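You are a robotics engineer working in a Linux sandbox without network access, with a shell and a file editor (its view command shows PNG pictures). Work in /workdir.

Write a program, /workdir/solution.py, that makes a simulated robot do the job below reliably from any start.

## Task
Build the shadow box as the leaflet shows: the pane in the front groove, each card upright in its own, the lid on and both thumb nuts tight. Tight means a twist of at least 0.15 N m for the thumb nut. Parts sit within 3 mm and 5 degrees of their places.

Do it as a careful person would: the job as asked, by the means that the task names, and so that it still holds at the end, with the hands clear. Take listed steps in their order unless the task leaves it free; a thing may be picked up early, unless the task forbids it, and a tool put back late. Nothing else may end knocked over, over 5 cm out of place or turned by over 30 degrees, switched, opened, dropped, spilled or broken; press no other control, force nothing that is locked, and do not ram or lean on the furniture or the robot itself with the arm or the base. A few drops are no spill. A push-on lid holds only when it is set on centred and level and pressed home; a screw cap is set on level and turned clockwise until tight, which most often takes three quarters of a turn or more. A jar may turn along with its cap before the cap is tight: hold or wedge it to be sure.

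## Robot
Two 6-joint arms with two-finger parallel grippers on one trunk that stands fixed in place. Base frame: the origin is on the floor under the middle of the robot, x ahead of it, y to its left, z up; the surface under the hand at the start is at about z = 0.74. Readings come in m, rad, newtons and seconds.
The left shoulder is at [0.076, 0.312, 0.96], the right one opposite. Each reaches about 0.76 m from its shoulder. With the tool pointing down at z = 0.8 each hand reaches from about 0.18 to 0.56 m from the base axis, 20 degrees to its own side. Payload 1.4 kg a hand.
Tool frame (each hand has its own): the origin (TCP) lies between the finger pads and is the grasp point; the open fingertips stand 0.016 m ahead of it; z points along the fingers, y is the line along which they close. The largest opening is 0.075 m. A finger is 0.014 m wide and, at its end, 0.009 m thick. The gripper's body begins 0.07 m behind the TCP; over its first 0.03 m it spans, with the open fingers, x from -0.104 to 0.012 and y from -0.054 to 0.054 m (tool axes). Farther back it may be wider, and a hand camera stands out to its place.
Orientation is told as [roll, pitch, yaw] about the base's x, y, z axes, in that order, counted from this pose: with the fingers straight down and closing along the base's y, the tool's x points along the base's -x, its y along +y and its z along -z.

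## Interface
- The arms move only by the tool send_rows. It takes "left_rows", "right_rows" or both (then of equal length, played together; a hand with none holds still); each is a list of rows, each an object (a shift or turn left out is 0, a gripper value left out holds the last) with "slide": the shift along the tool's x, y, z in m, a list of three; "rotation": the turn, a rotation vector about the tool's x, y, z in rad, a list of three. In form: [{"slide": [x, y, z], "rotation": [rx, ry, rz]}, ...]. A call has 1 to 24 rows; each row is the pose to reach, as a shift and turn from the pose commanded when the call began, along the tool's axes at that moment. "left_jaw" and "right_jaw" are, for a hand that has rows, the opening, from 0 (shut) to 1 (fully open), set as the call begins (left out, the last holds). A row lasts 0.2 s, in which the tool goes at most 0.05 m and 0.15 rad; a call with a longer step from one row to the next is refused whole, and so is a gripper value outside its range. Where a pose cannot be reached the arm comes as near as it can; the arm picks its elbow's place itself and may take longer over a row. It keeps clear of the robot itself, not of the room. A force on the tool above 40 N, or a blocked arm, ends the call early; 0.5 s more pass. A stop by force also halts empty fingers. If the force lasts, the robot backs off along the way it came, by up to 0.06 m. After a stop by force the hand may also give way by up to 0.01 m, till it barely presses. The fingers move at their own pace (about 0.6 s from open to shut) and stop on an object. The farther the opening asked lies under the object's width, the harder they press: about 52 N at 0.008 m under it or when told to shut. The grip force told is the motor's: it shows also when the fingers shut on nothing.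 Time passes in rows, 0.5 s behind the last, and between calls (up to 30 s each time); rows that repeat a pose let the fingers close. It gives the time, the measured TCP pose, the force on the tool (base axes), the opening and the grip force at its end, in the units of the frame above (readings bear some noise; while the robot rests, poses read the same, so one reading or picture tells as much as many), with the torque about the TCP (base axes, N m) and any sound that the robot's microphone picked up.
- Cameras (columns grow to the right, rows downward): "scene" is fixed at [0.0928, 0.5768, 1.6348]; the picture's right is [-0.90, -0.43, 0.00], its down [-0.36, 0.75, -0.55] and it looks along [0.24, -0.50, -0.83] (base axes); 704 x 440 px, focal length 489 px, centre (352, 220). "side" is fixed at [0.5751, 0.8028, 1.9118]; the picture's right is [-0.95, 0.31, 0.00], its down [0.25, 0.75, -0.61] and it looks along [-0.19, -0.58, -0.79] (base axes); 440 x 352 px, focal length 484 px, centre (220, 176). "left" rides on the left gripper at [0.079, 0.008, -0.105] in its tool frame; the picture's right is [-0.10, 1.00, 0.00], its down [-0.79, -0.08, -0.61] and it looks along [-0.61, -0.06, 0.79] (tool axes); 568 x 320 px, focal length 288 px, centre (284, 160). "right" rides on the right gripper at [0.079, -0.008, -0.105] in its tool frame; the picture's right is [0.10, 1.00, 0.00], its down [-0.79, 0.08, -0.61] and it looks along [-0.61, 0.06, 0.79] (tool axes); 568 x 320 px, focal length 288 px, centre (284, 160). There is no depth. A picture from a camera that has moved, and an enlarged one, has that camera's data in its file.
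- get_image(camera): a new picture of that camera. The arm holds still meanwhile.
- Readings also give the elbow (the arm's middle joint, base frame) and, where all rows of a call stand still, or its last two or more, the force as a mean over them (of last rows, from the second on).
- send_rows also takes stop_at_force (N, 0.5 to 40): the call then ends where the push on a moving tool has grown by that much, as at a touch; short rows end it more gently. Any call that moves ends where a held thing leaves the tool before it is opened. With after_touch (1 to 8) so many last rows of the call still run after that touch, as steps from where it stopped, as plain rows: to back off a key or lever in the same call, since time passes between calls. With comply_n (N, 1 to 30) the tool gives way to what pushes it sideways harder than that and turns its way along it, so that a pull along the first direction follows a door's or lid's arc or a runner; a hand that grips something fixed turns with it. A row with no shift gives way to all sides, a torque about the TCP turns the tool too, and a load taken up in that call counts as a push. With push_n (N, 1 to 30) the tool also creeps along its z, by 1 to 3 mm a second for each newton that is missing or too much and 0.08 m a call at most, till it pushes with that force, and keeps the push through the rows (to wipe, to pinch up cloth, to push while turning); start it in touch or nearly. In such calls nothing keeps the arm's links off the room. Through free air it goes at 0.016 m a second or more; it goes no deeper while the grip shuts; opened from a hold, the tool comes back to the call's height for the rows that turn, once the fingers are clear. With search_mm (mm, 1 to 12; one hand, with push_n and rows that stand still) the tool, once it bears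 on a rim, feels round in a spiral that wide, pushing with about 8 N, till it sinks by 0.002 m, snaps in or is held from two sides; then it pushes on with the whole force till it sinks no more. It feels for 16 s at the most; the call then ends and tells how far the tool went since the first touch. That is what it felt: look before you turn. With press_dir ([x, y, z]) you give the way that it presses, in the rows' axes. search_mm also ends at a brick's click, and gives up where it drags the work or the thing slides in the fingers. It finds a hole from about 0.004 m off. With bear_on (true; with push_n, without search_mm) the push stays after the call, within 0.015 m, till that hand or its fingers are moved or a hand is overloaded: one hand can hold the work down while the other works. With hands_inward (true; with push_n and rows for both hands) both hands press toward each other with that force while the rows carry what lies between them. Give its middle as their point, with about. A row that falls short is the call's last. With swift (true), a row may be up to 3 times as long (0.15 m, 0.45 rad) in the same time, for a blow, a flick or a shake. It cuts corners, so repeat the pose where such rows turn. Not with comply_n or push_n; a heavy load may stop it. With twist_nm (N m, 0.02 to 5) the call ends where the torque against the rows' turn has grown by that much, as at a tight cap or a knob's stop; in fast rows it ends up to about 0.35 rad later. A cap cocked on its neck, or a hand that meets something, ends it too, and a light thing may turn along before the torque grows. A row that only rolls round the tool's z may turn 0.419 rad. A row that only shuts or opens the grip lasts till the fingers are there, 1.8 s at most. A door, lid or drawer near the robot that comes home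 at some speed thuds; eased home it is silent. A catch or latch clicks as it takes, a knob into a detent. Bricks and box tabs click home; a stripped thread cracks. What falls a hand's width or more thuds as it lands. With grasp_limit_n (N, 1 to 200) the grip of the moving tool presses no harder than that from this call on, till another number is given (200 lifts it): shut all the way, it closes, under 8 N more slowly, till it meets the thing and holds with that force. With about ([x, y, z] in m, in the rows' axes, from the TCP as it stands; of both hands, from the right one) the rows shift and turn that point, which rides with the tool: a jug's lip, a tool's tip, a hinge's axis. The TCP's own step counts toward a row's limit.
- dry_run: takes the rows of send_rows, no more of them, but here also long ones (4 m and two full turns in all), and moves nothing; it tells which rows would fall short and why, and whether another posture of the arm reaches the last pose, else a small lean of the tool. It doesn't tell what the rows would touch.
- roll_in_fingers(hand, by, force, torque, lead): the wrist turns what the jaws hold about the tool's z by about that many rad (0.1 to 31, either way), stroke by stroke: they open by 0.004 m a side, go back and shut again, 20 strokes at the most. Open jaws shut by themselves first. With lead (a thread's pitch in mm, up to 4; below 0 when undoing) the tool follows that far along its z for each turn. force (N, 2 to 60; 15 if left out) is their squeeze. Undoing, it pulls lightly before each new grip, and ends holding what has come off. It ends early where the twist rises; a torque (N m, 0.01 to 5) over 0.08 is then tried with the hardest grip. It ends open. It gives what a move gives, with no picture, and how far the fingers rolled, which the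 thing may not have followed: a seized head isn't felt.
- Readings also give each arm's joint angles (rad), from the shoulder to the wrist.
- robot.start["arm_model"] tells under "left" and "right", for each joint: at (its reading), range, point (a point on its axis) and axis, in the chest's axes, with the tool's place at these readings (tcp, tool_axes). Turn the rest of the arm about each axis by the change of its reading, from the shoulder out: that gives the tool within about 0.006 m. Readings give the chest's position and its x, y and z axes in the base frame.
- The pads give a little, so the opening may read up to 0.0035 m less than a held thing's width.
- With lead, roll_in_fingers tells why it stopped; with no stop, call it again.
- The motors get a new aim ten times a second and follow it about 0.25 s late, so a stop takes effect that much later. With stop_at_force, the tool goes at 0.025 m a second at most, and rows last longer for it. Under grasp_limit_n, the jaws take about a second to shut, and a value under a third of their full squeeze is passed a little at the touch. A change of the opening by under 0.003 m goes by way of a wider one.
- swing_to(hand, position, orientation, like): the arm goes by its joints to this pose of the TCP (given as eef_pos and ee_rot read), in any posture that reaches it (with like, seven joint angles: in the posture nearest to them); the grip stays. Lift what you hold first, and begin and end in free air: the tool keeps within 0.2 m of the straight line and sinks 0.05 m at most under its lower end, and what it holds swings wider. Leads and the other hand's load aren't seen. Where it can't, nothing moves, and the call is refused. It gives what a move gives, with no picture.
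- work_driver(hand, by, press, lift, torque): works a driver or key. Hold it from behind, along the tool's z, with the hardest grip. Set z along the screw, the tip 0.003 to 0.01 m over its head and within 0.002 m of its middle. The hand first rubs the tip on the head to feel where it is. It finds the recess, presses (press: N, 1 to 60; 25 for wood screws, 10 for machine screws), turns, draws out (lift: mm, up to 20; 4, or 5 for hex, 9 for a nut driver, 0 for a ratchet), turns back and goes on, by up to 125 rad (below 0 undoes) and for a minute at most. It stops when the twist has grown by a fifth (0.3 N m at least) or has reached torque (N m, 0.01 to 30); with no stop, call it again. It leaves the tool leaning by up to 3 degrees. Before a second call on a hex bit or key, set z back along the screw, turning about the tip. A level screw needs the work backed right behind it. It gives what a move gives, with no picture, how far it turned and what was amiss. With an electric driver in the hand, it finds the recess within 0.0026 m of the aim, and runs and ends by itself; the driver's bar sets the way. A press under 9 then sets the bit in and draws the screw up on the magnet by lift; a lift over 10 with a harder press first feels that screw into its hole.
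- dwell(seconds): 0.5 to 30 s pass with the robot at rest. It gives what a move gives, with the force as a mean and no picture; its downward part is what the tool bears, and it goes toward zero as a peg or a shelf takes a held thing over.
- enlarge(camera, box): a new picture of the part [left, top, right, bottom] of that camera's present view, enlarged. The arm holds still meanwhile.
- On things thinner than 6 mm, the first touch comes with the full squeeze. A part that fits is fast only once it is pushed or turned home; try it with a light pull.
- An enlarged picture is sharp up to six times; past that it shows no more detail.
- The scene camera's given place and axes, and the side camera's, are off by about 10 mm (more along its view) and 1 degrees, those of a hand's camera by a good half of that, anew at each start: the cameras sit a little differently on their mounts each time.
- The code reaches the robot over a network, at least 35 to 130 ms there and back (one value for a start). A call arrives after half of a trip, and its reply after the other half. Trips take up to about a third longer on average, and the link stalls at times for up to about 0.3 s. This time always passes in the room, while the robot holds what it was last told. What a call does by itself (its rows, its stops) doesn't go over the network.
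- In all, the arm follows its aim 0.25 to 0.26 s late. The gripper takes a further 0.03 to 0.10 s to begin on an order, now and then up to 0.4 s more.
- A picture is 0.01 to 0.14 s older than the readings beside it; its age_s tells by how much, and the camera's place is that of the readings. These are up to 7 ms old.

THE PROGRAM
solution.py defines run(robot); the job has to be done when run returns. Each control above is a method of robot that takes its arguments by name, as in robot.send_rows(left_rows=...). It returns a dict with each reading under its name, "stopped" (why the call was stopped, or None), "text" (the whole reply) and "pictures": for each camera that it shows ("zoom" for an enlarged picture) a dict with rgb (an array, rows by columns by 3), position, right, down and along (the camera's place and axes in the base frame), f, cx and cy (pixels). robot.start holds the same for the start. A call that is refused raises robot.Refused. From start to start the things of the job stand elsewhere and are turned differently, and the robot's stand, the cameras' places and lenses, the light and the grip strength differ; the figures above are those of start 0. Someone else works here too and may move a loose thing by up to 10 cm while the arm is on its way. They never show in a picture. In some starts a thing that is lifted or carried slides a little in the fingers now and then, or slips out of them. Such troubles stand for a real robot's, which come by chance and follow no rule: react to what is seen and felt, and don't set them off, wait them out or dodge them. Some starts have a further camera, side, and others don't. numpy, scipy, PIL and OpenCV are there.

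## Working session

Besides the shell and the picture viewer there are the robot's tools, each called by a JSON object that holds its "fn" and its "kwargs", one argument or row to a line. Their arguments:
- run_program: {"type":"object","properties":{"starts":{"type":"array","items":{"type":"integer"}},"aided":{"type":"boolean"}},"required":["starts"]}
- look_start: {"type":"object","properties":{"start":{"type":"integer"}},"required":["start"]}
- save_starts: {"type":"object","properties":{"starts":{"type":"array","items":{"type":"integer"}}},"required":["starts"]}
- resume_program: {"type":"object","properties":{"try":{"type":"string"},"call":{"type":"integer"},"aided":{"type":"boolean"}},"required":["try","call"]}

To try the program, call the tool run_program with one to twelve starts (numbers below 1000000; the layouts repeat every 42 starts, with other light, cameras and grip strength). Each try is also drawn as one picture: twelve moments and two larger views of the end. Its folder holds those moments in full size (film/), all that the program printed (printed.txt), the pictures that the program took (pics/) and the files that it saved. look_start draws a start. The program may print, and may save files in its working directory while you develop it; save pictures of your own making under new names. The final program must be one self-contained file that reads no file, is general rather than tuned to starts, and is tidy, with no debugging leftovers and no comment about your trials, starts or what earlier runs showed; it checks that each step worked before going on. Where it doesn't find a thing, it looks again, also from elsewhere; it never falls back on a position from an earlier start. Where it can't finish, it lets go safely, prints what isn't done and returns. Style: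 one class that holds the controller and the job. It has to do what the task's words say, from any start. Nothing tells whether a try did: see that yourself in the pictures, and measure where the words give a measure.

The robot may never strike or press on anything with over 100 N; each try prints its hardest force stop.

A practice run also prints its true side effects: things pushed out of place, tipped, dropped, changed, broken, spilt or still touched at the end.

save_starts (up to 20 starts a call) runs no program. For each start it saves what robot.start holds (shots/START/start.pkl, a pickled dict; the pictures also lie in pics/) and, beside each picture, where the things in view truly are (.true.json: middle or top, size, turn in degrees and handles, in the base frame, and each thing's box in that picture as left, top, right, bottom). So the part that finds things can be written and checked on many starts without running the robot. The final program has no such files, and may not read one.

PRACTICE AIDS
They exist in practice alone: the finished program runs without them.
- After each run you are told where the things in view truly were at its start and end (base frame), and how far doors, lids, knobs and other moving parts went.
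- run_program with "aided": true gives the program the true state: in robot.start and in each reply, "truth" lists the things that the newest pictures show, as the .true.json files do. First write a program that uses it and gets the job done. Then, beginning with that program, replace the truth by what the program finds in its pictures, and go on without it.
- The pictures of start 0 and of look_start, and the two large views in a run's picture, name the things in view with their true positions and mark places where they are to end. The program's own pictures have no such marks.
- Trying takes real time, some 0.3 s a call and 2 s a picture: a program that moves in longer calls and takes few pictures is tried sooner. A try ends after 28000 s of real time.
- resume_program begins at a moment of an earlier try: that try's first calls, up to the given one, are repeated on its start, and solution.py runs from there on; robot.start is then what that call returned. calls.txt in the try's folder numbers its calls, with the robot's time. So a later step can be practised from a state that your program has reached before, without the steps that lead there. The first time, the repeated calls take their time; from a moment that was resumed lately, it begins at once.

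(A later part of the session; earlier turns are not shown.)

```bash
cd /workdir && cat src/j_job.py
```

```text
    # ------------------------------------------------------------ taking and placing

    def approach(self, hand, name, grip):
        tool = self.pose(name) @ grip
        self.make_way(hand, [self.raised(hand, tool, 0.13), tool])
        return self.travel(hand, self.raised(hand, tool, HOVER), KINDS[name].opening)

    def grasp(self, hand, name, grip):
        """Looks at the thing from just above and grips it. A grip that fails at the expected place is marked down."""
        stand, expected = self.things[name].on or name, self.pose(name)
        above = self.approach(hand, name, grip)
        if above and not self.sight(hand, stand):
            self.hunt(stand)
            above = close(expected, self.pose(name)) and self.approach(hand, name, grip)
        if not close(expected, self.pose(name)):
            return False
        if above and self.take(hand, name, grip):
            return True
        self.awkward[hand, name] += [0.1 * (gap(grip, other)[1] < 0.1) for other in KINDS[name].grips]
        return False

    def take(self, hand, name, grip):
        """Goes down round the thing and shuts the jaws. If they do not hold it then, the hand rises again."""
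        goal = self.pose(name) @ grip
        if (self.settle(hand, shift(z=0.024) @ goal, 4 * MM, stop_at_force=20)
                and self.slide(hand, goal, stop_at_force=12) and self.settle(hand, goal, 2 * MM)):
            if self.pinch(hand, name):
                off = step_between(self.tool(hand), goal) * [1, 0, 1, 0, 1, 0]
                self.put(name, self.tool(hand) @ step_pose(off) @ inverse(grip), hand)
                self.taken[hand] = SimpleNamespace(pose=self.pose(name), offset=self.things[name].offset)
                return True
            self.set_jaws(hand, KINDS[name].opening)
        self.rise(hand, HOVER)
        return False

    def pinch(self, hand, name):
        """Shuts the jaws. True if their opening then suits the thing."""
        self.set_jaws(hand, 0)
        least, most = KINDS[name].widths
        return least < self.opening(hand) < most

    def release(self, hand, name, pose, on=None):
        """Lets go of the thing, which then lies at this pose, and lifts the hand off."""
        self.put(name, pose, on)
        self.set_jaws(hand, 16 * MM if name in SHEETS else KINDS[name].opening)
        self.rise(hand, 0.06)

    def lay_down(self, hand, pose):
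        """Carries what the hand holds over all else, and sets it down at this pose."""
        name = self.family(hand)[0]
        place = pose @ inverse(self.things[name].offset)
        hover = self.raised(hand, place, 0.035)
        self.rise(hand, 0.1)
        self.make_way(hand, [hover])
        if self.travel(hand, hover):
            self.settle(hand, hover)
            if not self.slide(hand, place, 0.005, stop_at_force=8) and name in SHEETS:
                self.feel_down(hand)
        else:
            self.slide(hand, shift(z=place[2, 3] - self.tool(hand)[2, 3]) @ self.tool(hand), 0.005, stop_at_force=8)
        self.release(hand, name, level(self.pose(name)))

    def shove(self, hand, name, tool):
        """Takes the hand to this pose, with a holder sliding on the table or the box just above it, and lets go."""
        lift = shift(z=26 * MM * (name == 'box'))
        self.slide(hand, lift @ self.tool(hand), 0.006)
        self.slide(hand, lift @ tool, 0.008)
        self.settle(hand, lift @ tool, 3 * MM)
        self.slide(hand, inverse(lift) @ self.tool(hand), 0.006)
        self.release(hand, name, level(self.pose(name)))

    def move(self, name, hand, grip, target):
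        """Moves a thing to another place on the table, and looks where it has got to."""
        self.make_way(hand, [self.pose(name) @ grip, target @ grip])
        if not self.grasp(hand, name, grip):
            return
        if name in STEPS:
            self.lay_down(hand, target)
        else:
            self.shove(hand, name, target @ grip)
        if not self.sight(hand, name):
            self.hunt(name)

    def arrange(self, part):
        """Brings the far sheets, the box and the part that is due within easy reach."""
        planners = {**dict.fromkeys(HOLDERS, self.plan_holder), 'box': self.plan_box, part: self.plan_part}
        for _ in range(4):
            plans = 0
            for name, planner in planners.items():
                plan = planner(name)
                if plan:
                    self.move(name, *plan)
                    plans += 1
            if not plans:
                return

    def best_seat(self, hand, name, seats):
        """The seat that the hand reaches best as it holds the thing; at a nut it has to stand upright too."""
        grips = [inverse(self.things[name].offset)]
        if name in NUTS:
            grips.append(turn(z=yaw_of(grips[0] @ DOWN)) @ ON_NUT)
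        places = self.pose('box') @ seats
        rooms = [self.reach(hand, places @ move @ grip)[1] for move in KINDS[name].moves for grip in grips]
        return seats[np.min(rooms, axis=0).argmax()]

    def watch(self, hand, name, seat, anew=False):
        """Sends the other hand to where its camera shows the box and the thing (anew: not where it has looked from)."""
        other, tool = OTHER[hand], self.tool(hand)
        self.watched = self.mismatch = None
        self.vantages = self.vantages if anew else []
        marks = [apply(self.pose(part), sparse(self.things[part].shape.points, 16)) for part in (name, 'box')]
        lowest = joints_for(hand, self.over(name, seat, 0) if self.family(hand) else tool)[0]
        options = self.viewpoints(other, np.mean(marks, axis=(0, 1)), self.keep_out(hand, lowest[None]), 0.025)
        eyes = (options.tools @ self.mount[other])[:, :3, 3]
        seen = (in_sight(eyes, marks[0], blocks_of(self.arm(hand))) * self.framed(other, options.tools, marks[0])
                + in_sight(eyes, marks[1], blocks_of(arm_parts(hand, lowest, 0.02)) + self.room[1:2])
                * self.framed(other, options.tools, marks[1]))
        plain = in_sight(marks[0].mean(0) + 0.6 * options.sight, marks[0], self.fixtures()[-1:])
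        facing = np.minimum(abs(options.sight @ tool[:3, :2]), (0, 0.6) if name in SHEETS else (0.55, 0.35)).sum(1)
        way = joint_way(options.joints, self.joints(other))
        stale = sum(np.maximum(1 - np.linalg.norm(eyes - eye, axis=1) / 0.14, 0) for eye in self.vantages)
        merits = (1.5 * seen + facing + 0.75 * plain * (name in ('snow', 'pane')) - 2 * abs(options.distance - 0.33)
                  - 0.3 * (way + options.odd) - 0.7 * stale)
        while np.isfinite(merits).any():
            best = merits.argmax()
            if self.route(other, options.joints[best], WIDEST)[1] and self.travel(other, options.tools[best], WIDEST):
                break
            merits[joint_way(options.joints, options.joints[best]) < 0.12] = -np.inf
        self.play(other, [self.aim[other]])
        self.vantages.append((self.tool(other) @ self.mount[other])[:3, 3])

    def watched_box(self, view):
        """The box as the watching hand sees it, or as it saw it before more of it got hidden; None if it does not."""
        found, before = self.refind('box', [view]), self.watched
        unmoved = before and found.share > 0.2 and gap(before.pose, found.pose)[0] < 8 * MM
        if unmoved and before.count > 1.4 * found.count:
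            return before
        return found if trusted(found) else None

    def observe(self, hand, name):
        """Measures the box for this hand. Gives the views that show it, this hand's first, set to agree on it."""
        far, near = self.look(OTHER[hand], self.corners('box', name)), self.look(hand)
        self.watched = self.watched_box(far)
        guess, sigma = self.watched.pose if self.watched else self.pose('box'), BETWEEN_HANDS
        if self.watched and self.mismatch is not None:
            guess, sigma = self.mismatch @ guess, BETWEEN_HANDS / 3
        near.box = self.find('box', [near], [guess], sigma)
        seen = trusted(near.box)
        if not seen:
            near.box = fit([], [], guess, sigma)
        self.put('box', near.box.pose)
        if not self.watched:
            return [near] if seen else []
        mismatch = near.box.pose @ inverse(self.watched.pose)
        if seen:
            self.mismatch = mismatch
        far.pose, far.box = mismatch @ far.pose, SimpleNamespace(pose=near.box.pose, firm=self.watched.firm)
        return [near, far]

    def gauge(self, hand, views):
        """The tool pose that the held thing seems to have in the views, however it has slid in the fingers."""
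        tool, name = self.tool(hand), self.family(hand)[0]
        as_taken = tool @ self.taken[hand].offset @ inverse(self.things[name].offset)
        held = self.find(hand, views, [tool, as_taken][:1 + (gap(tool, as_taken)[0] > 3 * MM)], IN_FINGERS)
        if held.share < 0.4:
            x, z, angle = grid((-0.018, -0.006, 0.006, 0.018), (-0.005, 0.005, 0.015), np.arange(-24, 25, 8) * DEG).T
            held = clearly_better(held, self.find(hand, views, tool @ shift(x, 0, z) @ turn(y=angle), IN_FINGERS, 6))
        if name in NUTS:
            starts = tool @ shift(*np.outer(self.mount[hand][:3, 3], (-0.04, 0, 0.04)))
            others = [fit(views, self.parts(hand), start, IN_FINGERS, (3, 3, 2), tool) for start in starts]
            held = best_of([held, *others])
        return held

    def align(self, hand, name):
        """Measures the box, and how the hand holds the thing. False if either is not seen."""
        views = self.observe(hand, name)
        held = views and self.gauge(hand, views)
        if not (held and trusted(held, self.things[name].shape.opaque)):
            return False
        box, tool = self.pose('box'), held.pose
        if len(views) == 2:
            near, far = views
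            box, tool = reconcile((near.box, fit([near], self.parts(hand), tool, IN_FINGERS, (3, 2))),
                                  (far.box, fit([far], self.parts(hand), tool, BETWEEN_HANDS, (6, 4, 3, 2))))
        self.put('box', box)
        self.put(name, tool @ self.things[name].offset, hand)
        return True

    def misfit(self, name, seat):
        """How far the thing's lower corners are off its seat: sideways at most, and above it at least and at most."""
        shape = self.things[name].shape
        corners = grid(*zip(shape.low[:2], shape.high[:2]), (0,)) * (name not in NUTS)
        off = apply(inverse(self.pose('box') @ seat) @ self.pose(name), corners) - corners
        return SimpleNamespace(aside=np.hypot(off[:, 0], off[:, 1]).max(), low=off[:, 2].min(), high=off[:, 2].max())

    def inspect(self, hand, name, seat, heights):
        """Measures how a thing that was let go sits in the box, given the heights (mm) at which it may be."""
        views = self.observe(hand, name)
        if views:
            guesses = self.pose('box') @ seat @ shift(z=np.array(heights) * MM)
            fits = [self.find(name, views, [guess], ON_SEAT) for guess in guesses]
            found = max(fits, key=lambda one: one.share + 0.06 * (one is fits[0]))
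            if trusted(found):
                self.put(name, found.pose, 'box')
                return self.misfit(name, seat)
        return None

    def seated(self, hand, name, seat, heights):
        """Whether the thing is seen to sit on its seat; the other hand looks from elsewhere before it says no."""
        for anew in (False, True):
            if anew:
                self.watch(hand, name, seat, anew)
            off = self.inspect(hand, name, seat, heights)
            self.put(name, self.pose('box') @ seat, 'box')
            if off and off.aside < 3 * MM and off.high < 2.5 * MM:
                return True
        return False

    def over(self, name, seat, height):
        """The tool pose that holds the thing so many mm above its seat."""
        return self.pose('box') @ seat @ shift(z=height * MM) @ inverse(self.things[name].offset)

    def fetch(self, name):
        """Picks the thing up. Gives the hand and the seats that are open to it."""
        for _ in range(6):
            self.arrange(name)
            hand, grip, seats = self.choose(name)
            if self.grasp(hand, name, grip):
                self.rise(hand, 0.13)
                return hand, seats
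        raise Stuck(f'the {name} could not be picked up')

    def centre(self, hand, name, seat, height, leeway):
        """Brings the held thing to that height (mm) straight above its seat. False if that cannot be seen to be so."""
        for attempt in range(7):
            box = self.pose('box')
            if not self.align(hand, name) or not close(box, self.pose('box')):
                return False
            off = self.misfit(name, seat)
            if off.aside < (leeway + 0.15 * attempt) * MM and off.high < (height + 4) * MM:
                return True
            self.slide(hand, self.over(name, seat, height), 0.006, stop_at_force=12)
            self.settle(hand, self.over(name, seat, height), MM)
        return False

    def lower(self, hand, name, seat, height):
        return self.slide(hand, self.over(name, seat, height), 0.005, stop_at_force=12)

    def set_down(self, name, lowering):
        """Fetches the thing and tries to lower it into place, backing off and looking anew after each miss."""
        hand, seats = self.fetch(name)
        clear = KINDS[name].moves[-1][2, 3]
        for attempt in range(6):
            seat = self.best_seat(hand, name, seats)
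            hover = self.raised(hand, self.over(name, seat, clear / MM), 0.012)
            self.make_way(hand, [hover])
            if not self.travel(hand, hover, step=0.025):
                continue
            self.watch(hand, name, seat, attempt > 0)
            if lowering(hand, name, seat):
                return hand, seat
            self.rise(hand, max(clear - self.misfit(name, seat).low, 0.005), step=0.008)
            if not self.locate('box', [self.look(OTHER[hand])]):
                self.hunt('box')
        raise Stuck(f'the {name} does not go into its place')

    # ------------------------------------------------------------ the steps of the leaflet

    def lower_sheet(self, hand, name, seat):
        if not self.centre(hand, name, seat, 105, 2.0):
            return False
        for height in (88, 55):
            if not (self.lower(hand, name, seat, height) and self.align(hand, name)):
                return False
            off = self.misfit(name, seat)
            if off.aside > 4.5 * MM or off.low > (height + 8) * MM:
                return False
        heights = np.arange(55, 5, -1)
        height = heights[self.above_box(self.over(name, seat, heights)) > 2 * MM].min(initial=55)
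        with suppress(Slipped):
            self.lower(hand, name, seat, height)
        return not self.family(hand) or self.misfit(name, seat).low < (height + 10) * MM

    def above_box(self, tools):
        """How far the shut fingers are from the box and its studs at these tool poses."""
        blocks = blocks_of((SHAPES[part], self.pose('box')) for part in ('box', 'studs'))
        return clearance(moved_balls(tools, finger_balls(3 * MM, 4 * MM)), blocks)

    def press_home(self, hand, name):
        """Presses on a sheet's top with the shut fingers. True if it is felt to be down in its groove."""
        kind, pose = KINDS[name], self.pose(name)
        tool = pose @ kind.grips[np.argmax(self.ease(hand, pose, LIFT, kind.grips) - 4 * kind.awkward)]
        self.make_way(hand, [tool])
        for _ in range(2):
            self.travel(hand, self.raised(hand, tool, HOVER), 0)
            self.slide(hand, shift(z=(SHEET_DEPTH - 3) * MM) @ tool, 0.005, stop_at_force=10)
            height = self.above_box(self.tool(hand))
            self.rise(hand, HOVER)
            if height < 1.5 * MM:
                return True
        return False

    def insert(self, name):
        """Slides a sheet down its groove."""
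        hand, seat = self.set_down(name, self.lower_sheet)
        self.release(hand, name, self.pose('box') @ seat, 'box')
        if not (self.seated(hand, name, seat, (0, 6, 12, 18)) or self.press_home(hand, name)):
            raise Stuck(f'the {name} does not sit in its groove')
        self.put(name, self.pose(name), 'box', SEATED[name])

    def lower_lid(self, hand, name, seat):
        if not self.centre(hand, name, seat, 21, 1.2):
            return False
        self.lower(hand, name, seat, 0)
        held = self.gauge(hand, [self.look(hand)])
        if trusted(held):
            self.put(name, held.pose @ self.things[name].offset, hand)
        return trusted(held) and self.misfit(name, seat).high < 11 * MM

    def put_lid_on(self, name):
        hand, seat = self.set_down(name, self.lower_lid)
        self.lower(hand, name, seat, -1)
        self.release(hand, name, self.pose('box') @ seat, 'box')
        if not self.seated(hand, name, seat, (0, 6)):
            raise Stuck('the lid does not lie on the box')

    def touch_stud(self, hand, name, aim):
        """Lowers the nut at this aim till it bears, and measures it there. False if it is not seen."""
        if not self.centre(hand, name, aim, 13, 1.2):
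            return False
        self.lower(hand, name, aim, THREAD_START - 3)
        return self.align(hand, name)

    def held_by_thread(self, hand, name, seat):
        """Lifts the nut a little. If it is then seen to have stayed on the stud, the hand comes down again."""
        resting, height = self.tool(hand), self.misfit(name, seat).low
        self.rise(hand, 0.012, step=0.005)
        if not self.align(hand, name) or self.misfit(name, seat).low > height + 3 * MM:
            return False
        self.slide(hand, resting, 0.005)
        return self.align(hand, name)

    def lower_nut(self, hand, name, seat):
        """Sets the nut on the stud. If it lands on the tip, the hand feels for the way on, then tries to each side."""
        def heights():
            """How high the nut is seen to be, and how high the arm feels itself to be."""
            return np.array([self.misfit(name, seat).low, self.tool(hand)[2, 3]])

        def at_thread(aside, above):
            return self.misfit(name, seat).aside < aside * MM and abs(heights()[0] - THREAD_START * MM) < above * MM

        if not self.touch_stud(hand, name, seat):
            return False
        on_tip = heights()
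        if at_thread(2, 1.3) or self.feel_down(hand) and self.align(hand, name) and at_thread(3, 4.3):
            return True
        for aim in seat @ NUT_AIMS:
            if self.held_by_thread(hand, name, seat):
                return True
            if not self.touch_stud(hand, name, aim):
                break
            if at_thread(3.8, 4.3) and (on_tip - heights()).min() > 1.8 * MM:
                return True
        return False

    def plan_stroke(self, hand, seat):
        """The seat, turned to the middle of the hand's range of angles on the nut, and half that range."""
        angles = self.angle_on(hand, seat) + np.arange(-60, 61) * 0.05
        joints, room = self.reach(hand, self.round_stud(seat, angles))
        merits = np.minimum(room / 0.1, self.space(hand, NUT_JAWS, self.family('box'))(joints) / 0.02)
        best = 50 + merits[50:71].argmax()
        blocked = np.flatnonzero(merits < min(1, merits[best] - 0.2))
        low, high = blocked[blocked < best].max(initial=0) + 1, blocked[blocked > best].min(initial=120) - 1
        return seat @ turn(z=angles[(low + high) // 2]), min(high - low, 50) * 0.025

    def round_stud(self, seat, angles):
        return self.pose('box') @ seat @ turn(z=angles) @ ON_NUT

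    def angle_on(self, hand, seat):
        return yaw_of(inverse(self.pose('box') @ seat) @ self.tool(hand) @ DOWN)

    def roll(self, hand, seat, end, **options):
        """Turns the hand about the stud to that angle. Gives the angle turned, and whether it was stopped."""
        start = self.angle_on(hand, seat)
        path = joints_for(hand, self.round_stud(seat, np.linspace(start, end, 60)))[0]
        stopped = not self.play(hand, self.paced(hand, path, 0.025), **options)
        return start - self.angle_on(hand, seat), stopped

    def regrip(self, hand, name, seat, angle):
        """Lets go of the nut on its stud, turns the hand back to that angle and grips the nut again."""
        for _ in range(3):
            self.set_jaws(hand, NUT_JAWS)
            self.roll(hand, seat, angle)
            self.locate('box', [self.look(hand)])
            self.settle(hand, self.round_stud(seat, angle), 2 * MM)
            if self.pinch(hand, name):
                return
        raise Slipped(hand, name)

    def tighten(self, hand, seat, start):
        """Turns the gripped nut slowly, bearing down so that the box stays put. True if the twist is reached."""
        path = joints_for(hand, self.round_stud(seat, start - np.r_[np.zeros(6), np.arange(1, 19) * 0.03]))[0]
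        self.play(hand, path - path[0] + self.aim[hand], push_n=15, twist_nm=0.42)
        return 'torque' in (self.now['stopped'] or '')

    def draw_back(self, seat, stud):
        """Aims the next stroke a little toward the stud's first place, if the box has been dragged from there."""
        drift = (stud - self.pose('box') @ seat)[:2, 3]
        length = np.linalg.norm(drift)
        if length > 4 * MM:
            self.put('box', shift(*drift / length * min(length - 4 * MM, 3 * MM)) @ self.pose('box'))

    def screw_on(self, name):
        """Sets a nut on its stud and turns it down stroke by stroke till it is tight."""
        hand, seat = self.set_down(name, self.lower_nut)
        seat = seat @ turn(z=self.angle_on(hand, seat))
        sweep = joints_for(hand, self.round_stud(seat, np.linspace(-1.5, 1.5, 5)))[0]
        self.park(OTHER[hand], self.keep_out(hand, sweep))
        stud = self.pose('box') @ seat
        self.slide(hand, stud @ shift(z=-2 * MM) @ turn(z=-0.6) @ inverse(stud) @ self.tool(hand))
        total, stopped = 0.6, False
        while total < 9 * 2 * np.pi:
            height = max(THREAD_START * MM - total / (2 * np.pi) * PITCH, 0)
            self.put(name, self.pose('box') @ seat @ shift(z=height), 'box')
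            seat, half = self.plan_stroke(hand, seat)
            self.regrip(hand, name, seat, half)
            if stopped and self.tighten(hand, seat, half):
                break
            self.draw_back(seat, stud)
            turned, stopped = self.roll(hand, seat, -half, twist_nm=0.2)
            total += max(turned, 0.5)
        else:
            raise Stuck(f'the {name} does not get tight')
        self.release(hand, name, self.pose('box') @ seat, 'box')
        self.watch(hand, name, seat)
        if not self.seated(hand, name, seat, (0, 5)):
            raise Stuck(f'the {name} is stuck above the lid')

    def swing_upright(self, name, leaning, depth):
        """Guides the top of a leaning sheet, between the open fingers, over its slot, into which it then drops."""
        hand, grip, _ = self.choose(name)
        slot = self.pose(name)
        lean = step_between(slot, leaning)[3] * np.linspace(1, 0, 20)
        foot = shift(*(leaning - slot)[:3, 3]) @ slot
        tops = apply(foot @ turn(x=lean), [[0, 0, SHEET_HIGH * MM]])[:, 0]
        tips = apply(slot @ grip, finger_balls(0)[:, :3])[:, 2].min()
        tools = shift(*(tops - [*slot[:2, 3], tips + depth]).T) @ slot @ grip
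        self.make_way(hand, tools[:1])
        if (self.travel(hand, self.raised(hand, tools[0], 0.035), 14 * MM)
                and self.settle(hand, tools[0], stop_at_force=12)
                and self.play(hand, self.paced(hand, joints_for(hand, tools)[0], 0.005), stop_at_force=12)):
            self.settle(hand, tools[-1])
            self.set_jaws(hand, 6 * MM)
        self.release(hand, name, slot, self.things[name].on)

    def recover_sheet(self, name):
        """Finds a sheet that has fallen back on its holder, and stands it up in its slot if it leans."""
        holder = next(holder for holder, sheets in HOLDERS.items() if name in sheets)
        slot = IN_SLOTS[HOLDERS[holder].index(name)]
        for depth in (10, 12, 14, 16):
            self.put(name, self.pose(holder) @ slot)
            views = self.look_closely(name)
            if not (views and self.locate(holder, views)):
                break
            self.put(name, self.pose(holder) @ slot, holder)
            shifts = self.pose(name) @ shift(np.arange(-24, 25, 8) * MM)
            fits = [self.find(name, views, shifts @ rest, IN_HOLDER) for rest in SHEET_RESTS]
            found = best_of(fits)
            if not trusted(found, SHAPES[name].opaque):
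                break
            if found is fits[0]:
                return self.put(name, found.pose, holder)
            self.swing_upright(name, found.pose, depth * MM)
        raise Stuck(f'the {name} has fallen')

    def recover_nut(self, name):
        """Finds a nut that has fallen, and turns it over till it stands upright."""
        for _ in range(6):
            self.put(name, self.pose(name), shape=NUT_RESTS[0])
            self.hunt(name, strict=False)
            self.examine(name)
            if self.things[name].shape is NUT_RESTS[0]:
                return
            hand, grip, target = self.plan_turn(name)
            if self.grasp(hand, name, grip):
                self.lay_down(hand, target)
        raise Stuck(f'the {name} does not stand up')

    def recover(self, hand, name):
        """Finds a thing that has slipped out of the hand: a sheet on its holder, anything else on the table."""
        self.release(hand, name, level(self.pose(name)))
        (self.recover_sheet if name in SHEETS else self.recover_nut if name in NUTS else self.hunt)(name)

    def carry_out(self, name):
        """Does one step of the leaflet, anew if something slips out of a hand."""
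        step = self.insert if name in SHEETS else self.screw_on if name in NUTS else self.put_lid_on
        lost = None
        for _ in range(5):
            try:
                if lost:
                    self.recover(lost.hand, lost.name)
                return step(name)
            except Slipped as slip:
                lost = slip
        raise Stuck(f'the {name} keeps slipping')

    def build(self):
        """Does the job as far as it can be done, whatever the trouble, and leaves both hands empty and clear."""
        try:
            self.survey()
            for name in STEPS:
                self.carry_out(name)
                self.done.append(name)
        except Exception as trouble:
            print(f'Stopped: {trouble}. Not done: {", ".join(STEPS[len(self.done):])}.')
        for hand in sorted(SIDE, key=lambda one: bool(self.family(one))):
            with suppress(Stuck):
                if self.family(hand):
                    self.lay_down(hand, self.taken[hand].pose)
            self.park(hand)
```

```bash
cd /workdir && cat src/h_sight.py src/g_motion.py
```

```text
    # ------------------------------------------------------------ seeing

    def lens(self, hand):
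        """The hand's camera in the tool's frame."""
        return make_lens(self.robot.start['pictures'][hand], self.mount[hand])

    def framed(self, hand, tools, marks):
        """For each pose of the open hand, the share of the marks that its camera shows past the fingers."""
        lens, points = self.lens(hand), apply(inverse(tools), marks).reshape(-1, 3)
        shown = in_frame(lens, project(lens, points))
        for shape, pose in [(ARM[2][1], SAME), *fingers(WIDEST)]:
            shown &= ~hidden_by(shape, pose, lens.pose[:3, 3], points)
        return shown.reshape(len(tools), -1).mean(1)

    def look(self, hand, around=None):
        """A view from the hand's camera, enlarged to just show the points, if any are given."""
        lens, scale = self.lens(hand), 1.0
        pose, size = self.tool(hand) @ lens.pose, lens.size
        if around is not None:
            pixels = np.clip(project(lens, apply(inverse(self.tool(hand)), around)), 0, size)
            scale = max(((np.ptp(pixels, axis=0) + 24) / size).max(), 0.2)
        if scale > 0.85:
            reply = self.robot.get_image(camera=hand)
        else:
            corner = np.clip((pixels.min(0) + pixels.max(0) - size * scale) / 2, 0, size * (1 - scale))
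            reply = self.robot.enlarge(camera=hand, box=np.r_[corner, corner + size * scale].tolist())
        view = make_view(*reply['pictures'].values(), pose, self.gains[hand])
        view.hand, view.motors, view.opening = hand, self.joints(hand) - self.offsets[hand], self.opening(hand)
        view.arms = [self.arm(hand)[2]] + self.arm(hand)[-2:] + self.arm(OTHER[hand])
        view.blockers = view.arms
        return view

    def corners(self, *names):
        return np.vstack([apply(self.pose(name), np.vstack(self.things[name].shape.solids)) for name in names])

    def find(self, name, views, guesses, sigma=UPRIGHT, tries=3, parts=None):
        """The best fit of a thing and its riders to the views, begun at the likeliest of the guesses."""
        parts = parts or self.parts(name)
        parts = [part for part in parts if part[0].opaque] or parts
        for view in views:
            view.blockers = view.arms + [(TRUNK, SAME)] + self.placed(self.family(name))
        starts = likely_poses(views, parts, guesses, tries) if len(guesses) > tries and parts[0][0].opaque else guesses
        if not len(starts):
            return fit([], parts, guesses[0], sigma)
        pixel = np.median([np.linalg.norm(starts[0][:3, 3] - view.pose[:3, 3]) / view.f for view in views])
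        first = np.clip((20 if sigma is ANY_WAY else 8) * MM / pixel, 6, 24)
        reaches = (*np.geomspace(first, 4, 3 + (first > 12)).round(), 3, 2)
        return best_of(fit(views, parts, start, sigma, reaches, level(start) if sigma is UPRIGHT else start)
                       for start in starts)

    def viewpoints(self, hand, target, also=(), wanted=0.04):
        """Free and reachable poses from which the hand's camera sees the point just past the fingers."""
        low, high = (0, 12 * DEG, 0.24, -90 * DEG, -22 * DEG), (360 * DEG, 68 * DEG, 0.54, 90 * DEG, 22 * DEG)
        bearing, slant, distance, roll, pan = np.random.default_rng(0).uniform(low, high, (40000, 5)).T
        sight = turn(z=bearing + np.pi / 2) @ turn(x=np.pi - slant)
        cameras = shift(*target) @ sight @ shift(z=-distance) @ turn(z=roll) @ turn(x=-14 * DEG, y=pan)
        tools = cameras @ inverse(self.mount[hand])
        joints, room = self.reach(hand, tools)
        good = np.flatnonzero((room > 0.1) & (tools[:, 2, 2] < -0.4) & (joints[:, 1] > -1.0))
        free = self.space(hand, WIDEST, also=also)(joints[good])
        good = good[free >= min(wanted, np.sort(free)[-30:].min(initial=wanted).clip(0.02))][:1200]
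        odd = (np.square(pan / (22 * DEG)) + 3 * np.maximum(tools[:, 2, 2] + 0.7, 0)
               + np.maximum(abs(joints[:, 0] - 0.3) - 1, 0))
        return SimpleNamespace(tools=tools[good], joints=joints[good], sight=sight[good, :3, 2],
                               distance=distance[good], odd=odd[good])

    def look_from(self, hand, tool, around=None):
        self.travel(hand, tool, None if self.family(hand) else WIDEST)
        self.play(hand, [self.aim[hand]])
        return self.look(hand, around)

    def look_round(self, hand, target, count, farthest=0.46):
        """So many views of a point, from postures of the arm that differ as much as can be."""
        self.park(OTHER[hand])
        options = self.viewpoints(hand, target)
        plain = np.argsort(options.odd + 10 * np.maximum(options.distance - farthest, 0))[:250]
        features = np.c_[options.joints * [1, 1, 1, 1, 1.5, 0.6], options.sight][plain]
        chosen = sorted(plain[spread_out(features, count + 1)[1:]], key=lambda k: options.joints[k, 5])
        return [self.look_from(hand, options.tools[index]) for index in chosen]

    def look_closely(self, name, count=1):
        """Views from different sides, if any are to be had, of the thing's last place by the nearest free hand."""
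        hand = min(self.free_hands(), key=lambda free: gap(self.tool(free), self.pose(name))[0])
        marks = apply(self.pose(name), sparse(self.things[name].shape.points, 12))
        options = self.viewpoints(hand, marks.mean(0))
        seen = in_sight((options.tools @ self.mount[hand])[:, :3, 3], marks, self.obstacles(self.family(name))[1:])
        costs = options.odd + 3 * options.distance + joint_way(options.joints, self.joints(hand)) - 3 * seen
        views = []
        for _ in range(min(count, len(costs))):
            best = costs.argmin()
            views.append(self.look_from(hand, options.tools[best]))
            costs += 12 * np.maximum(options.sight @ options.sight[best] - 0.8, 0)
        return views

    def overview(self, hand, place):
        x, y, lean, inward = place
        above = standing(x, -y * SIDE[hand], inward * DEG * SIDE[hand], 1.0)
        return self.look_from(hand, above @ DOWN @ turn(y=lean * DEG))

    def table_poses(self, step=8 * MM, turns=np.arange(0, 360, 10) * DEG):
        return standing(*grid(np.arange(0.14, 0.66, step), np.arange(-0.54, 0.38, step), turns).T)

    def poses_near(self, pose, radius, step, turns):
        x, y, yaw = grid(*[np.arange(-radius, radius + step / 2, step)] * 2, turns).T
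        return shift(x, y) @ pose @ turn(z=yaw)

    # ------------------------------------------------------------ calibration and survey

    def calibrate_mount(self, hand, views):
        """Finds how the camera sits on the hand from where it shows the open fingers."""
        own = [SimpleNamespace(**{**vars(view), 'pose': self.mount[hand], 'blockers': [(ARM[2][1], SAME)]})
               for view in views if view.hand == hand]
        parts = fingers(own[0].opening)
        start = likely_poses(own, parts, shift(*grid(*[np.arange(-15, 16, 2) * MM] * 3).T), 1)[0]
        found = fit(own, parts, start, [10 * MM] * 3 + [0.15 * DEG] * 3, (14, 9, 6, 4, 4), SAME)
        if found.share < 0.3:
            raise Stuck(f'the {hand} camera does not show the fingers')
        self.mount[hand] = inverse(found.pose) @ self.mount[hand]

    def aim_views(self, views):
        """Gives views the camera poses that follow from the calibration."""
        for view in views:
            joints = view.motors + self.offsets[view.hand]
            view.pose = link_poses(view.hand, joints)[2] @ self.mount[view.hand]
            view.arms = view.arms[3:]
            own = arm_parts(view.hand, joints, view.opening)
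            view.arms = [own[2]] + own[-2:] + view.arms

    def calibrate_joints(self, views, radius):
        """Finds each joint's offset, and the box, such that all views agree on where the box stands."""
        box, corners = self.pose('box'), grid((-0.089, 0.089), (-0.056, 0.056), (0, BOX_TOP * MM))
        guesses = self.poses_near(box, radius, radius / 8, np.arange(-8, 9, 4) * DEG)
        fits = [best_of(self.find('box', [view], starts, ANY_WAY, 2) for starts in (guesses, [box])) for view in views]
        seen = [(view, project(view, apply(found.pose, corners))) for view, found in zip(views, fits)
                if found.share > 0.42 and found.count > 60]
        prior = np.r_[np.tile([0.8, 0.6, 0.6, 1.6, 1.5, 2.5], 2) * DEG, np.tile([0.6 * MM] * 3 + [0.25 * DEG] * 3, 2)]

        def unpack(x):
            offsets, mounts = (x[:24] * prior).reshape(2, 2, 6)
            return (dict(zip(SIDE, offsets)), {hand: self.mount[hand] @ step_pose(m) for hand, m in zip(SIDE, mounts)},
                    box @ standing(x[24] * MM, x[25] * MM, x[26] * DEG, 0))

        def misses(x):
            offsets, mounts, pose = unpack(x)
            errors = []
            for view, pixels in seen:
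                camera = link_poses(view.hand, view.motors + offsets[view.hand])[2] @ mounts[view.hand]
                errors.append(project(SimpleNamespace(pose=camera, f=view.f, centre=view.centre),
                                      apply(pose, corners)) - pixels)
            return np.reshape(errors, (-1, 16))

        x, weights = np.zeros(27), np.ones(len(seen))
        for scale in (8, 4, 2, 1.5):
            x = least_squares(lambda y: np.r_[(misses(y) * weights[:, None]).ravel(), y[:24], y[24:] / 50], x).x
            errors = np.sqrt(np.mean(misses(x) ** 2, axis=1))
            weights = 1 / (1 + (errors / scale) ** 2)
        self.offsets, self.mount, box = unpack(x)
        self.put('box', box)
        self.aim_views(views)
        return [view for (view, _), error in zip(seen, errors) if error < 2]

    def find_box(self, views):
        """A first idea of where the box stands, before the arms are calibrated."""
        parts = [(SHAPES['box'], SAME), (SHAPES['studs'], SAME)]
        best = (0, None)
        for guess in likely_poses(views, parts[:1], self.table_poses(12 * MM, np.arange(0, 360, 15) * DEG), 6):
            near = self.poses_near(guess, 0.04, 8 * MM, np.arange(-10, 11, 5) * DEG)
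            fits = [self.find('box', [view], near, ANY_WAY, 1, parts) for view in views]
            found = max(fits, key=lambda f: f.count * f.share ** 2)
            if found.share > 0.45:
                best = max(best, (sum(f.count * f.share ** 2 for f in fits), found.pose), key=lambda pair: pair[0])
        if best[1] is not None:
            self.put('box', level(best[1]))
            self.put('studs', self.pose('box'), 'box')

    def calibrate(self):
        """Looks at the box from many postures of each arm. Gives the views."""
        views = [self.overview(hand, OVERVIEWS[0]) for hand in SIDE]
        for place in OVERVIEWS[1:]:
            views += [self.overview(hand, place) for hand in SIDE]
            for hand in SIDE:
                self.calibrate_mount(hand, views)
            self.aim_views(views)
            self.find_box(views)
            if 'box' in self.things:
                break
        else:
            raise Stuck('the box was not found')
        for _ in range(3):
            for hand in SIDE:
                views += self.look_round(hand, apply(self.pose('box'), [0, 0, 0.07]), 5)
            self.calibrate_joints(views, 0.048)
            either_way = [self.find('box', views, [pose], BETWEEN_HANDS) for pose in self.pose('box') @ FACINGS]
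            self.put('box', level(best_of(either_way).pose))
            agreeing = [view.hand for view in self.calibrate_joints(views, 0.008)]
            if min(agreeing.count(hand) for hand in SIDE) >= 4:
                return views
        raise Stuck('the arms could not be calibrated on the box')

    def mat_edge(self, views, strips):
        """The index of the last of these rows of points that lies on the mat."""
        mat, seen = np.zeros(len(strips)), np.full(len(strips), 3.0)
        for view in views:
            pixels = project(view, strips)
            sight = in_frame(view, pixels) * (1 - sample(covered(view, view.arms + self.placed()), pixels))
            mat += (likeness(MAT, sample(view.image, pixels)) * sight).sum(1)
            seen += sight.sum(1)
        return np.argmax(np.cumsum(mat / seen - 0.25))

    def find_room(self, views):
        """Finds the table's near edge, the wall beyond the mat's right edge, and the leaflet."""
        xs, ys = np.arange(0.28, 0.05, -0.01), np.arange(-0.38, -0.8, -0.01)
        across = grid(xs, np.arange(-0.35, 0.25, 0.02), (TABLE,)).reshape(len(xs), -1, 3)
        lengthwise = grid(np.arange(0.25, 0.56, 0.02), ys, (TABLE,)).reshape(-1, len(ys), 3).swapaxes(0, 1)
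        self.table_edge = xs[self.mat_edge(views, across)]
        self.unseen = [slab((-1, 2), (-2, min(ys[self.mat_edge(views, lengthwise)] - 0.01, -0.435)), (0, 2))]
        guesses = grid(np.arange(0.54, 0.8, 0.008), np.arange(-0.35, 0.3, 0.015), np.arange(-105, -74, 3) * DEG)
        for view in views:
            view.blockers = view.arms + self.placed()
        leaflet = likely_poses(views, [(SHAPES['leaflet'], SAME)], standing(*guesses.T), 1)
        if leaflet:
            self.put('leaflet', leaflet[0])
        else:
            self.unseen.append(slab((0.68, 2), (-2, 2), (0, 1.03)))

    def seek(self, name, views, strict=True):
        """Seeks a thing on the table, clear of the others: round its last place if it had one, else everywhere."""
        step, new = (4 if name in NUTS else 8) * MM, name not in self.things
        if new:
            shape, sheets = SHAPES[name.split()[-1]], HOLDERS.get(name, ())
            parts = [(shape, SAME)] + [(SHAPES[sheet], slot) for sheet, slot in zip(sheets, IN_SLOTS)]
            guesses = self.table_poses(step, np.arange(0, TURNS.get(name, 360), 9) * DEG)
        else:
            parts, turns = self.parts(name), np.arange(-63, 64, 9) * (name not in NUTS)
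            guesses = self.poses_near(level(self.pose(name)), 0.136, step, np.unique(turns) * DEG)
        taken, middle = blocks_of(self.placed(self.family(name))), np.array([[0, 0, 0.003, 0.013]])
        found = self.find(name, views, guesses[clearance(moved_balls(guesses, middle), taken) > 0], parts=parts)
        alone = best_of(self.find(name, [view], [found.pose], BETWEEN_HANDS, parts=parts) for view in views)
        if not trusted(alone, strict) or colour_score(views, parts, found.pose[None])[0] < 0.2:
            return False
        if new or gap(found.pose, self.pose(name))[0] > 0.025:
            self.homes[name] = level(found.pose)
        self.put(name, found.pose, shape=parts[0][0])
        for sheet, slot in zip(HOLDERS.get(name, ()) * new, IN_SLOTS):
            self.put(sheet, found.pose @ slot, name)
        return True

    def refind(self, name, views):
        """The best fit of a thing that stands on the table, near where it is thought to be."""
        found = self.find(name, views, [self.pose(name)])
        if found.share < 0.45:
            near = self.poses_near(self.pose(name), 40 * MM, 4 * MM, np.arange(-9, 10, 3) * DEG * (name not in NUTS))
< truncated lines 254-259 >
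... views)
        if trusted(found):
            self.put(name, found.pose)
        return trusted(found) or self.seek(name, views)

    def sight(self, hand, name):
        """Locates a thing from where the hand is. If it seems displaced, the arm first gets time to come to rest."""
        found = self.refind(name, [self.look(hand)])
        if trusted(found) and gap(found.pose, self.pose(name))[0] < 8 * MM:
            self.put(name, found.pose)
            return True
        self.play(hand, [self.aim[hand]] * 15)
        return self.locate(name, [self.look(hand)])

    def hunt(self, name, strict=True):
        """Looks for a thing that is not seen at its place: closely, then from one overview after another."""
        views, places = self.look_closely(name), list(OVERVIEWS)
        while not (views and self.seek(name, views, strict)):
            if not places:
                raise Stuck(f'the {name} was not found again')
            place = places.pop(0)
            views += [self.overview(hand, place) for hand in self.free_hands()]

    def examine(self, name):
        """Looks at a fallen nut from two sides, and notes in which way it rests."""
        views = self.look_closely(name, 2)
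        near = self.poses_near(level(self.pose(name)), 18 * MM, 3 * MM, np.arange(0, 360, 15) * DEG)
        fits = [[self.find(name, [view], near, tries=12, parts=[(rest, SAME)]) for view in views] for rest in NUT_RESTS]
        best = np.argmax([sum(found.count * found.share for found in row) for row in fits])
        if any(map(trusted, fits[best])):
            self.put(name, best_of(fits[best]).pose, shape=NUT_RESTS[best])

    def survey(self):
        """Calibrates the arms and finds everything."""
        views, missing = self.calibrate(), [*HOLDERS, 'lid', *NUTS]
        fresh = views[:4]
        for place in (*OVERVIEWS[2:], None):
            missing = [name for name in missing if not self.seek(name, views if name in NUTS else fresh)]
            if not missing:
                return self.find_room(views)
            if place:
                views += [self.overview(hand, place) for hand in SIDE]
                fresh += views[-2:]
        raise Stuck('not found: ' + ', '.join(missing))


# ---------------------------------------------------------------- the controller and the job

EASY, AMPLE = 0.12, 0.25
HOVER = 0.055
LIFT = shift(z=np.array([0, 0.032]))
UPRIGHT = np.array([30 * MM, 30 * MM, 3 * MM, 0.8 * DEG, 0.8 * DEG, 10 * DEG])
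BETWEEN_HANDS = np.array([3 * MM] * 3 + [1 * DEG] * 3)
IN_FINGERS = np.array([6 * MM, 0.4 * MM, 6 * MM, 0.7 * DEG, 6 * DEG, 0.7 * DEG])
ON_SEAT = np.array([1.5 * MM, 1.5 * MM, 8 * MM, 1.5 * DEG, 3 * DEG, 1 * DEG])
IN_HOLDER = np.array([8 * MM, 1.5 * MM, 1.5 * MM, 2 * DEG, 1 * DEG, 1.5 * DEG])
ANY_WAY = np.array([20 * MM] * 3 + [5 * DEG] * 3)
# Where a hand looks over the table from: ahead, to its own side (m), its lean backward and its turn inward (degrees).
OVERVIEWS = ((0.2, 0.2, 7, 0), (0.36, 0.2, -3, 0), (0.28, 0.3, 0, 70), (0.3, 0.12, 0, -60), (0.2, 0.1, 3, 0))


class Stuck(Exception):
    """A step that cannot be done as things stand."""


class Slipped(Stuck):
    """A thing has left the fingers."""

    def __init__(self, hand, name):
        super().__init__(f'the {name} slipped out of the {hand} hand')
        self.hand, self.name = hand, name


class ShadowBoxBuilder:
    def __init__(self, robot):
        self.robot = robot
        self.now = robot.start
        self.offsets = {hand: np.zeros(6) for hand in SIDE}
        self.aim = {hand: self.joints(hand) for hand in SIDE}
        self.sag = {hand: np.zeros(6) for hand in SIDE}
        self.gains = {name: white_balance(picture) for name, picture in robot.start['pictures'].items()}
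        self.mount = {hand: inverse(self.tool(hand)) @ camera_pose(robot.start['pictures'][hand]) for hand in SIDE}
        self.awkward = {(hand, name): kind.awkward.copy() for hand in SIDE for name, kind in KINDS.items()}
        self.things, self.homes, self.taken, self.done, self.vantages = {}, {}, {}, [], []
        self.table_edge = self.watched = self.mismatch = None
        self.room = [slab((-1, 2), (-2, 2), (0, TABLE)), slab((-0.2, 0.16), (-0.43, 0.43), (0, 0.865)),
                     slab((-0.2, 0.0), (-0.06, 0.06), (0, 2))]
        self.unseen = [slab((0, 2), (-2, 2), (0, 0.89)), slab((0.61, 2), (-2, 2), (0, 1.03)),
                       slab((-1, 2), (-2, -0.44), (0, 2))]

    # ------------------------------------------------------------ where things are

    def put(self, name, pose, on=None, shape=None):
        """Notes a thing's pose, and the thing or hand that it rides on."""
        shape = shape or (self.things[name].shape if name in self.things else SHAPES[name])
        self.things[name] = SimpleNamespace(shape=shape, on=on, offset=step_pose(step_between(self.pose(on), pose)))

    def pose(self, name):
        if name is None:
            return SAME
        if name in SIDE:
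            return self.tool(name)
        return self.pose(self.things[name].on) @ self.things[name].offset

    def family(self, name):
        """A thing and all that rides on it."""
        riders = [rider for other, thing in self.things.items() if thing.on == name for rider in self.family(other)]
        return riders if name in SIDE else [name] + riders

    def free_hands(self):
        return [hand for hand in SIDE if not self.family(hand)]

    def parts(self, name):
        back = inverse(self.pose(name))
        return [(self.things[part].shape, back @ self.pose(part)) for part in self.family(name)]

    def placed(self, without=()):
        return [(thing.shape, self.pose(name)) for name, thing in self.things.items() if name not in without]

    def fixtures(self):
        """Blocks round the table, the trunk, the wall and the leaflet."""
        blocks = self.room + self.unseen
        if 'leaflet' in self.things:
            board = self.pose('leaflet') @ turn(x=-20 * DEG)
            blocks.append((board, np.array([-0.26, -0.01, 0]), np.array([0.26, 0.2, 0.29])))
        return blocks

    def obstacles(self, without=()):
        """Blocks round the fixtures (the table comes first) and the things, but for those named."""
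        return self.fixtures() + blocks_of(self.placed([*without, 'leaflet']))

    # ------------------------------------------------------------ moving

    def joints(self, hand):
        return np.delete(self.now[hand + '_joint angles'], 2) + self.offsets[hand]

    def tool(self, hand):
        return link_poses(hand, self.joints(hand))[2]

    def opening(self, hand):
        return max(self.now[hand + '_grip_width'], 0.0)

    def arm(self, hand):
        return arm_parts(hand, self.joints(hand), self.opening(hand))

    def reach(self, hand, tools):
        """Joint angles for tool poses, and the room that the motors have left there."""
        joints, room = joints_for(hand, tools)
        motors = joints - self.offsets[hand]
        return joints, np.minimum(room + 0.05, np.minimum(motors - JOINT_LOW, JOINT_HIGH - motors).min(-1))

    def space(self, hand, opening=None, without=(), also=()):
        """A function that tells the clearance of this arm and its load at given joint angles."""
        blocks = self.obstacles([*without, *self.family(hand)]) + list(also)
        blocks += padded(blocks_of(self.arm(OTHER[hand])))
        opening, load = self.opening(hand) if opening is None else opening, self.parts(hand)
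        return lambda joints: clearance(arm_balls(hand, joints, opening, load), blocks)

    def play(self, hand, path, opening=None, **options):
        """Commands the arm along motor angles, one row for each. False if it was stopped."""
        motors = within_range(path)
        if opening is not None:
            options[hand + '_jaw'] = float(np.clip(opening / WIDEST, 0, 1))
        for first in range(0, len(motors), 24):
            origin = link_poses(hand, self.aim[hand])[2]
            steps = [step_between(origin, pose) for pose in link_poses(hand, motors[first:first + 24])[2]]
            options[hand + '_rows'] = [{'slide': s[:3].tolist(), 'rotation': s[3:].tolist()} for s in steps]
            try:
                self.now = self.robot.send_rows(**options)
            except self.robot.Refused:
                return False
            self.aim[hand] = motors[first:first + 24][-1]
            stopped = self.now['stopped'] or 'out of reach' in self.now['text']
            if stopped or 'push_n' in options:
                self.relax(hand)
            if self.family(hand) and ('left the tool' in self.now['text'] or self.opening(hand) < 0.7 * MM):
                name = self.family(hand)[0]
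                self.put(name, self.pose(name))
                raise Slipped(hand, name)
            if stopped:
                return False
        lag = self.aim[hand] + self.offsets[hand] - self.joints(hand)
        self.sag[hand] += 0.35 * np.clip(lag - self.sag[hand], -0.04, 0.04)
        return True

    def relax(self, hand):
        """Makes the pose at which the arm has come to rest the commanded one; a stop does so by itself."""
        self.aim[hand] = self.joints(hand) - self.offsets[hand]
        if not self.now['stopped']:
            with suppress(self.robot.Refused):
                self.robot.swing_to(hand=hand, position=self.now[hand + '_eef_pos'],
                                    orientation=self.now[hand + '_ee_rot'], like=self.now[hand + '_joint angles'])

    def paced(self, hand, path, step):
        """Motor angles that take the soft arm along a dense path in joint space, in rows no longer than the step."""
        path = path - self.offsets[hand] + self.sag[hand]
        path = within_range(path + np.linspace(1, 0, len(path))[:, None] ** 2 * (self.aim[hand] - path[0]))
        tools = link_poses(hand, path)[2]
        moves = inverse(tools[:-1]) @ tools[1:]
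        lengths = np.maximum(np.linalg.norm(moves[:, :3, 3], axis=1) / step,
                             Rotation.from_matrix(moves[:, :3, :3]).magnitude() / min(0.125, 5 * step))
        way = np.r_[0, np.cumsum(lengths + 1e-9)]
        marks = np.linspace(0, way[-1], 1 + int(np.ceil(way[-1])))[1:]
        return np.array([np.interp(marks, way, column) for column in path.T]).T

    def slide(self, hand, goal, step=0.015, **options):
        """Moves the tool straight to the goal."""
        path = joints_for(hand, along(self.tool(hand), goal, np.linspace(0, 1, 30)))[0]
        return self.play(hand, self.paced(hand, path, step), **options)

    def settle(self, hand, goal, within=1.5 * MM, **options):
        """Corrects the aim till the soft arm rests at the goal. False if it is stopped, or stays well off."""
        for _ in range(4):
            distance, angle = gap(self.tool(hand), goal)
            if distance < within and angle < 7 * within:
                break
            if not self.slide(hand, goal, **options):
                return False
        return gap(self.tool(hand), goal)[0] < 2.5 * within

    def route(self, hand, joints, opening=None, wanted=0.03):
        """A dense way through joint space to these angles, and whether it is free."""
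        free = self.space(hand, max(opening or 0, self.opening(hand)))

        def space(angles):
            return np.minimum(free(angles), 0.3 * self.reach(hand, link_poses(hand, angles)[2])[1])

        corners = find_route(self.joints(hand), joints, space, wanted)
        path = np.vstack([joint_line(a, b, 0.004) for a, b in zip(corners, corners[1:])])
        room = space(path)
        return path, room.min() > min(room[0], room[-1], 0.012) - 0.003

    def travel(self, hand, goal, opening=None, step=0.035):
        """Takes the arm through free space to the tool pose. If it is stopped, it backs off and goes a wider way."""
        joints, room = self.reach(hand, goal)
        for wanted in (0.03, 0.055, 0.08) if room > -0.05 else ():
            path = self.route(hand, joints, opening, wanted)[0]
            if self.play(hand, self.paced(hand, path, step), opening) or gap(self.tool(hand), goal)[0] < 0.02:
                return True
            back = path[joint_way(path, self.joints(hand)).argmin()::-1][:15]
            if len(back) < 4 or not self.play(hand, self.paced(hand, back, 0.015)):
                self.rise(hand, 0.03)
        return False

    def raised(self, hand, tool, height):
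        """The tool pose lifted as far toward that height as the arm reaches, if need be on a slant."""
        inward = shoulder(hand)[:2, 3] - tool[:2, 3]
        slant, up = grid((0, 0.08, 0.16, -0.2, -0.4), np.linspace(0, height, 25)).T
        goals = shift(*np.outer(inward / np.linalg.norm(inward), slant * up), up) @ tool
        room = np.minimum.accumulate(self.reach(hand, goals)[1].reshape(-1, 25), axis=1).ravel()
        return goals[np.argmax(np.where(room >= min(0.08, room[0]), up - np.maximum(0.1 * slant, -0.02 * slant), -1))]

    def rise(self, hand, height, **options):
        return self.slide(hand, self.raised(hand, self.tool(hand), height), **options)

    def feel_down(self, hand):
        """Bears down on a rim and feels round for a way in. True if what is held has sunk since it first touched."""
        self.play(hand, [self.aim[hand]] * 6, push_n=8, search_mm=5, press_dir=(-self.tool(hand)[2, :3]).tolist())
        return self.now.get(f'the {hand} tool went since the first touch', (0, 0, 0))[2] < -1.5 * MM

    def set_jaws(self, hand, opening, **options):
        self.play(hand, [self.aim[hand]] * 3, opening, **options)

    def keep_out(self, hand, postures):
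        """Blocks round the arm and its load at these joint angles."""
        parts = [part for joints in postures for part in arm_parts(hand, joints, 0.04)]
        parts += [(shape, tool @ at) for tool in link_poses(hand, postures)[2] for shape, at in self.parts(hand)]
        return padded([(pose, shape.low, shape.high) for shape, pose in parts])

    def park(self, hand, keep_out=()):
        """Draws the arm back to its own side, as clear of these blocks as can be."""
        postures = PARKS + self.offsets[hand]
        free = np.minimum(self.space(hand, WIDEST, also=keep_out)(postures), 0.05)
        room = np.minimum(self.reach(hand, link_poses(hand, postures)[2])[1], 0.1)
        best = np.argmax(free + 0.3 * room - 0.02 * joint_way(postures, self.joints(hand)))
        self.travel(hand, link_poses(hand, postures[best])[2], None if self.family(hand) else WIDEST)

    def make_way(self, hand, tools):
        """Parks the other arm if it is near the way that this one has to take through these tool poses."""
        other, stops = OTHER[hand], np.vstack([self.joints(hand), joints_for(hand, np.array(tools))[0]])
        keep_out = self.keep_out(hand, np.vstack([joint_line(a, b, 0.07)[1:] for a, b in zip(stops, stops[1:])]))
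        if clearance(arm_balls(other, self.joints(other), WIDEST), keep_out) < 0.025:
            self.park(other, keep_out)
```

```bash
cd /workdir && sed -n 84,140p runs/061_start595/calls.txt | cut -c1-230
```

```text
84 171.0 s send_rows
85 171.1 s enlarge
86 171.2 s get_image
87 174.0 s send_rows
88 175.6 s send_rows
89 176.4 s send_rows
90 177.2 s send_rows
91 178.2 s send_rows
92 178.3 s enlarge
93 178.4 s get_image
94 180.4 s send_rows
95 181.2 s send_rows
96 182.0 s send_rows
97 182.8 s send_rows
98 183.8 s send_rows
99 183.9 s enlarge
100 184.1 s get_image
101 185.8 s send_rows
102 186.6 s send_rows
103 187.7 s send_rows
104 188.5 s send_rows
105 189.3 s send_rows
106 189.4 s enlarge
107 189.5 s get_image
108 191.6 s send_rows
109 192.4 s send_rows
110 192.5 s enlarge
111 192.6 s get_image
112 195.0 s send_rows
113 195.1 s enlarge
114 195.2 s get_image
115 198.3 s send_rows
116 200.1 s send_rows
117 200.2 s get_image
118 202.1 s send_rows
119 206.5 s send_rows
120 207.3 s send_rows
121 207.5 s enlarge
122 207.6 s get_image
123 209.5 s send_rows
124 209.7 s get_image
125 211.5 s send_rows
126 215.7 s send_rows
127 216.5 s send_rows
128 216.6 s enlarge
129 216.7 s get_image
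130 219.3 s send_rows
131 220.1 s send_rows
132 220.9 s send_rows
133 221.8 s send_rows
134 222.6 s send_rows
135 222.8 s enlarge
136 222.9 s get_image
137 224.8 s send_rows
138 225.6 s send_rows
139 226.4 s send_rows
140 226.5 s enlarge
```

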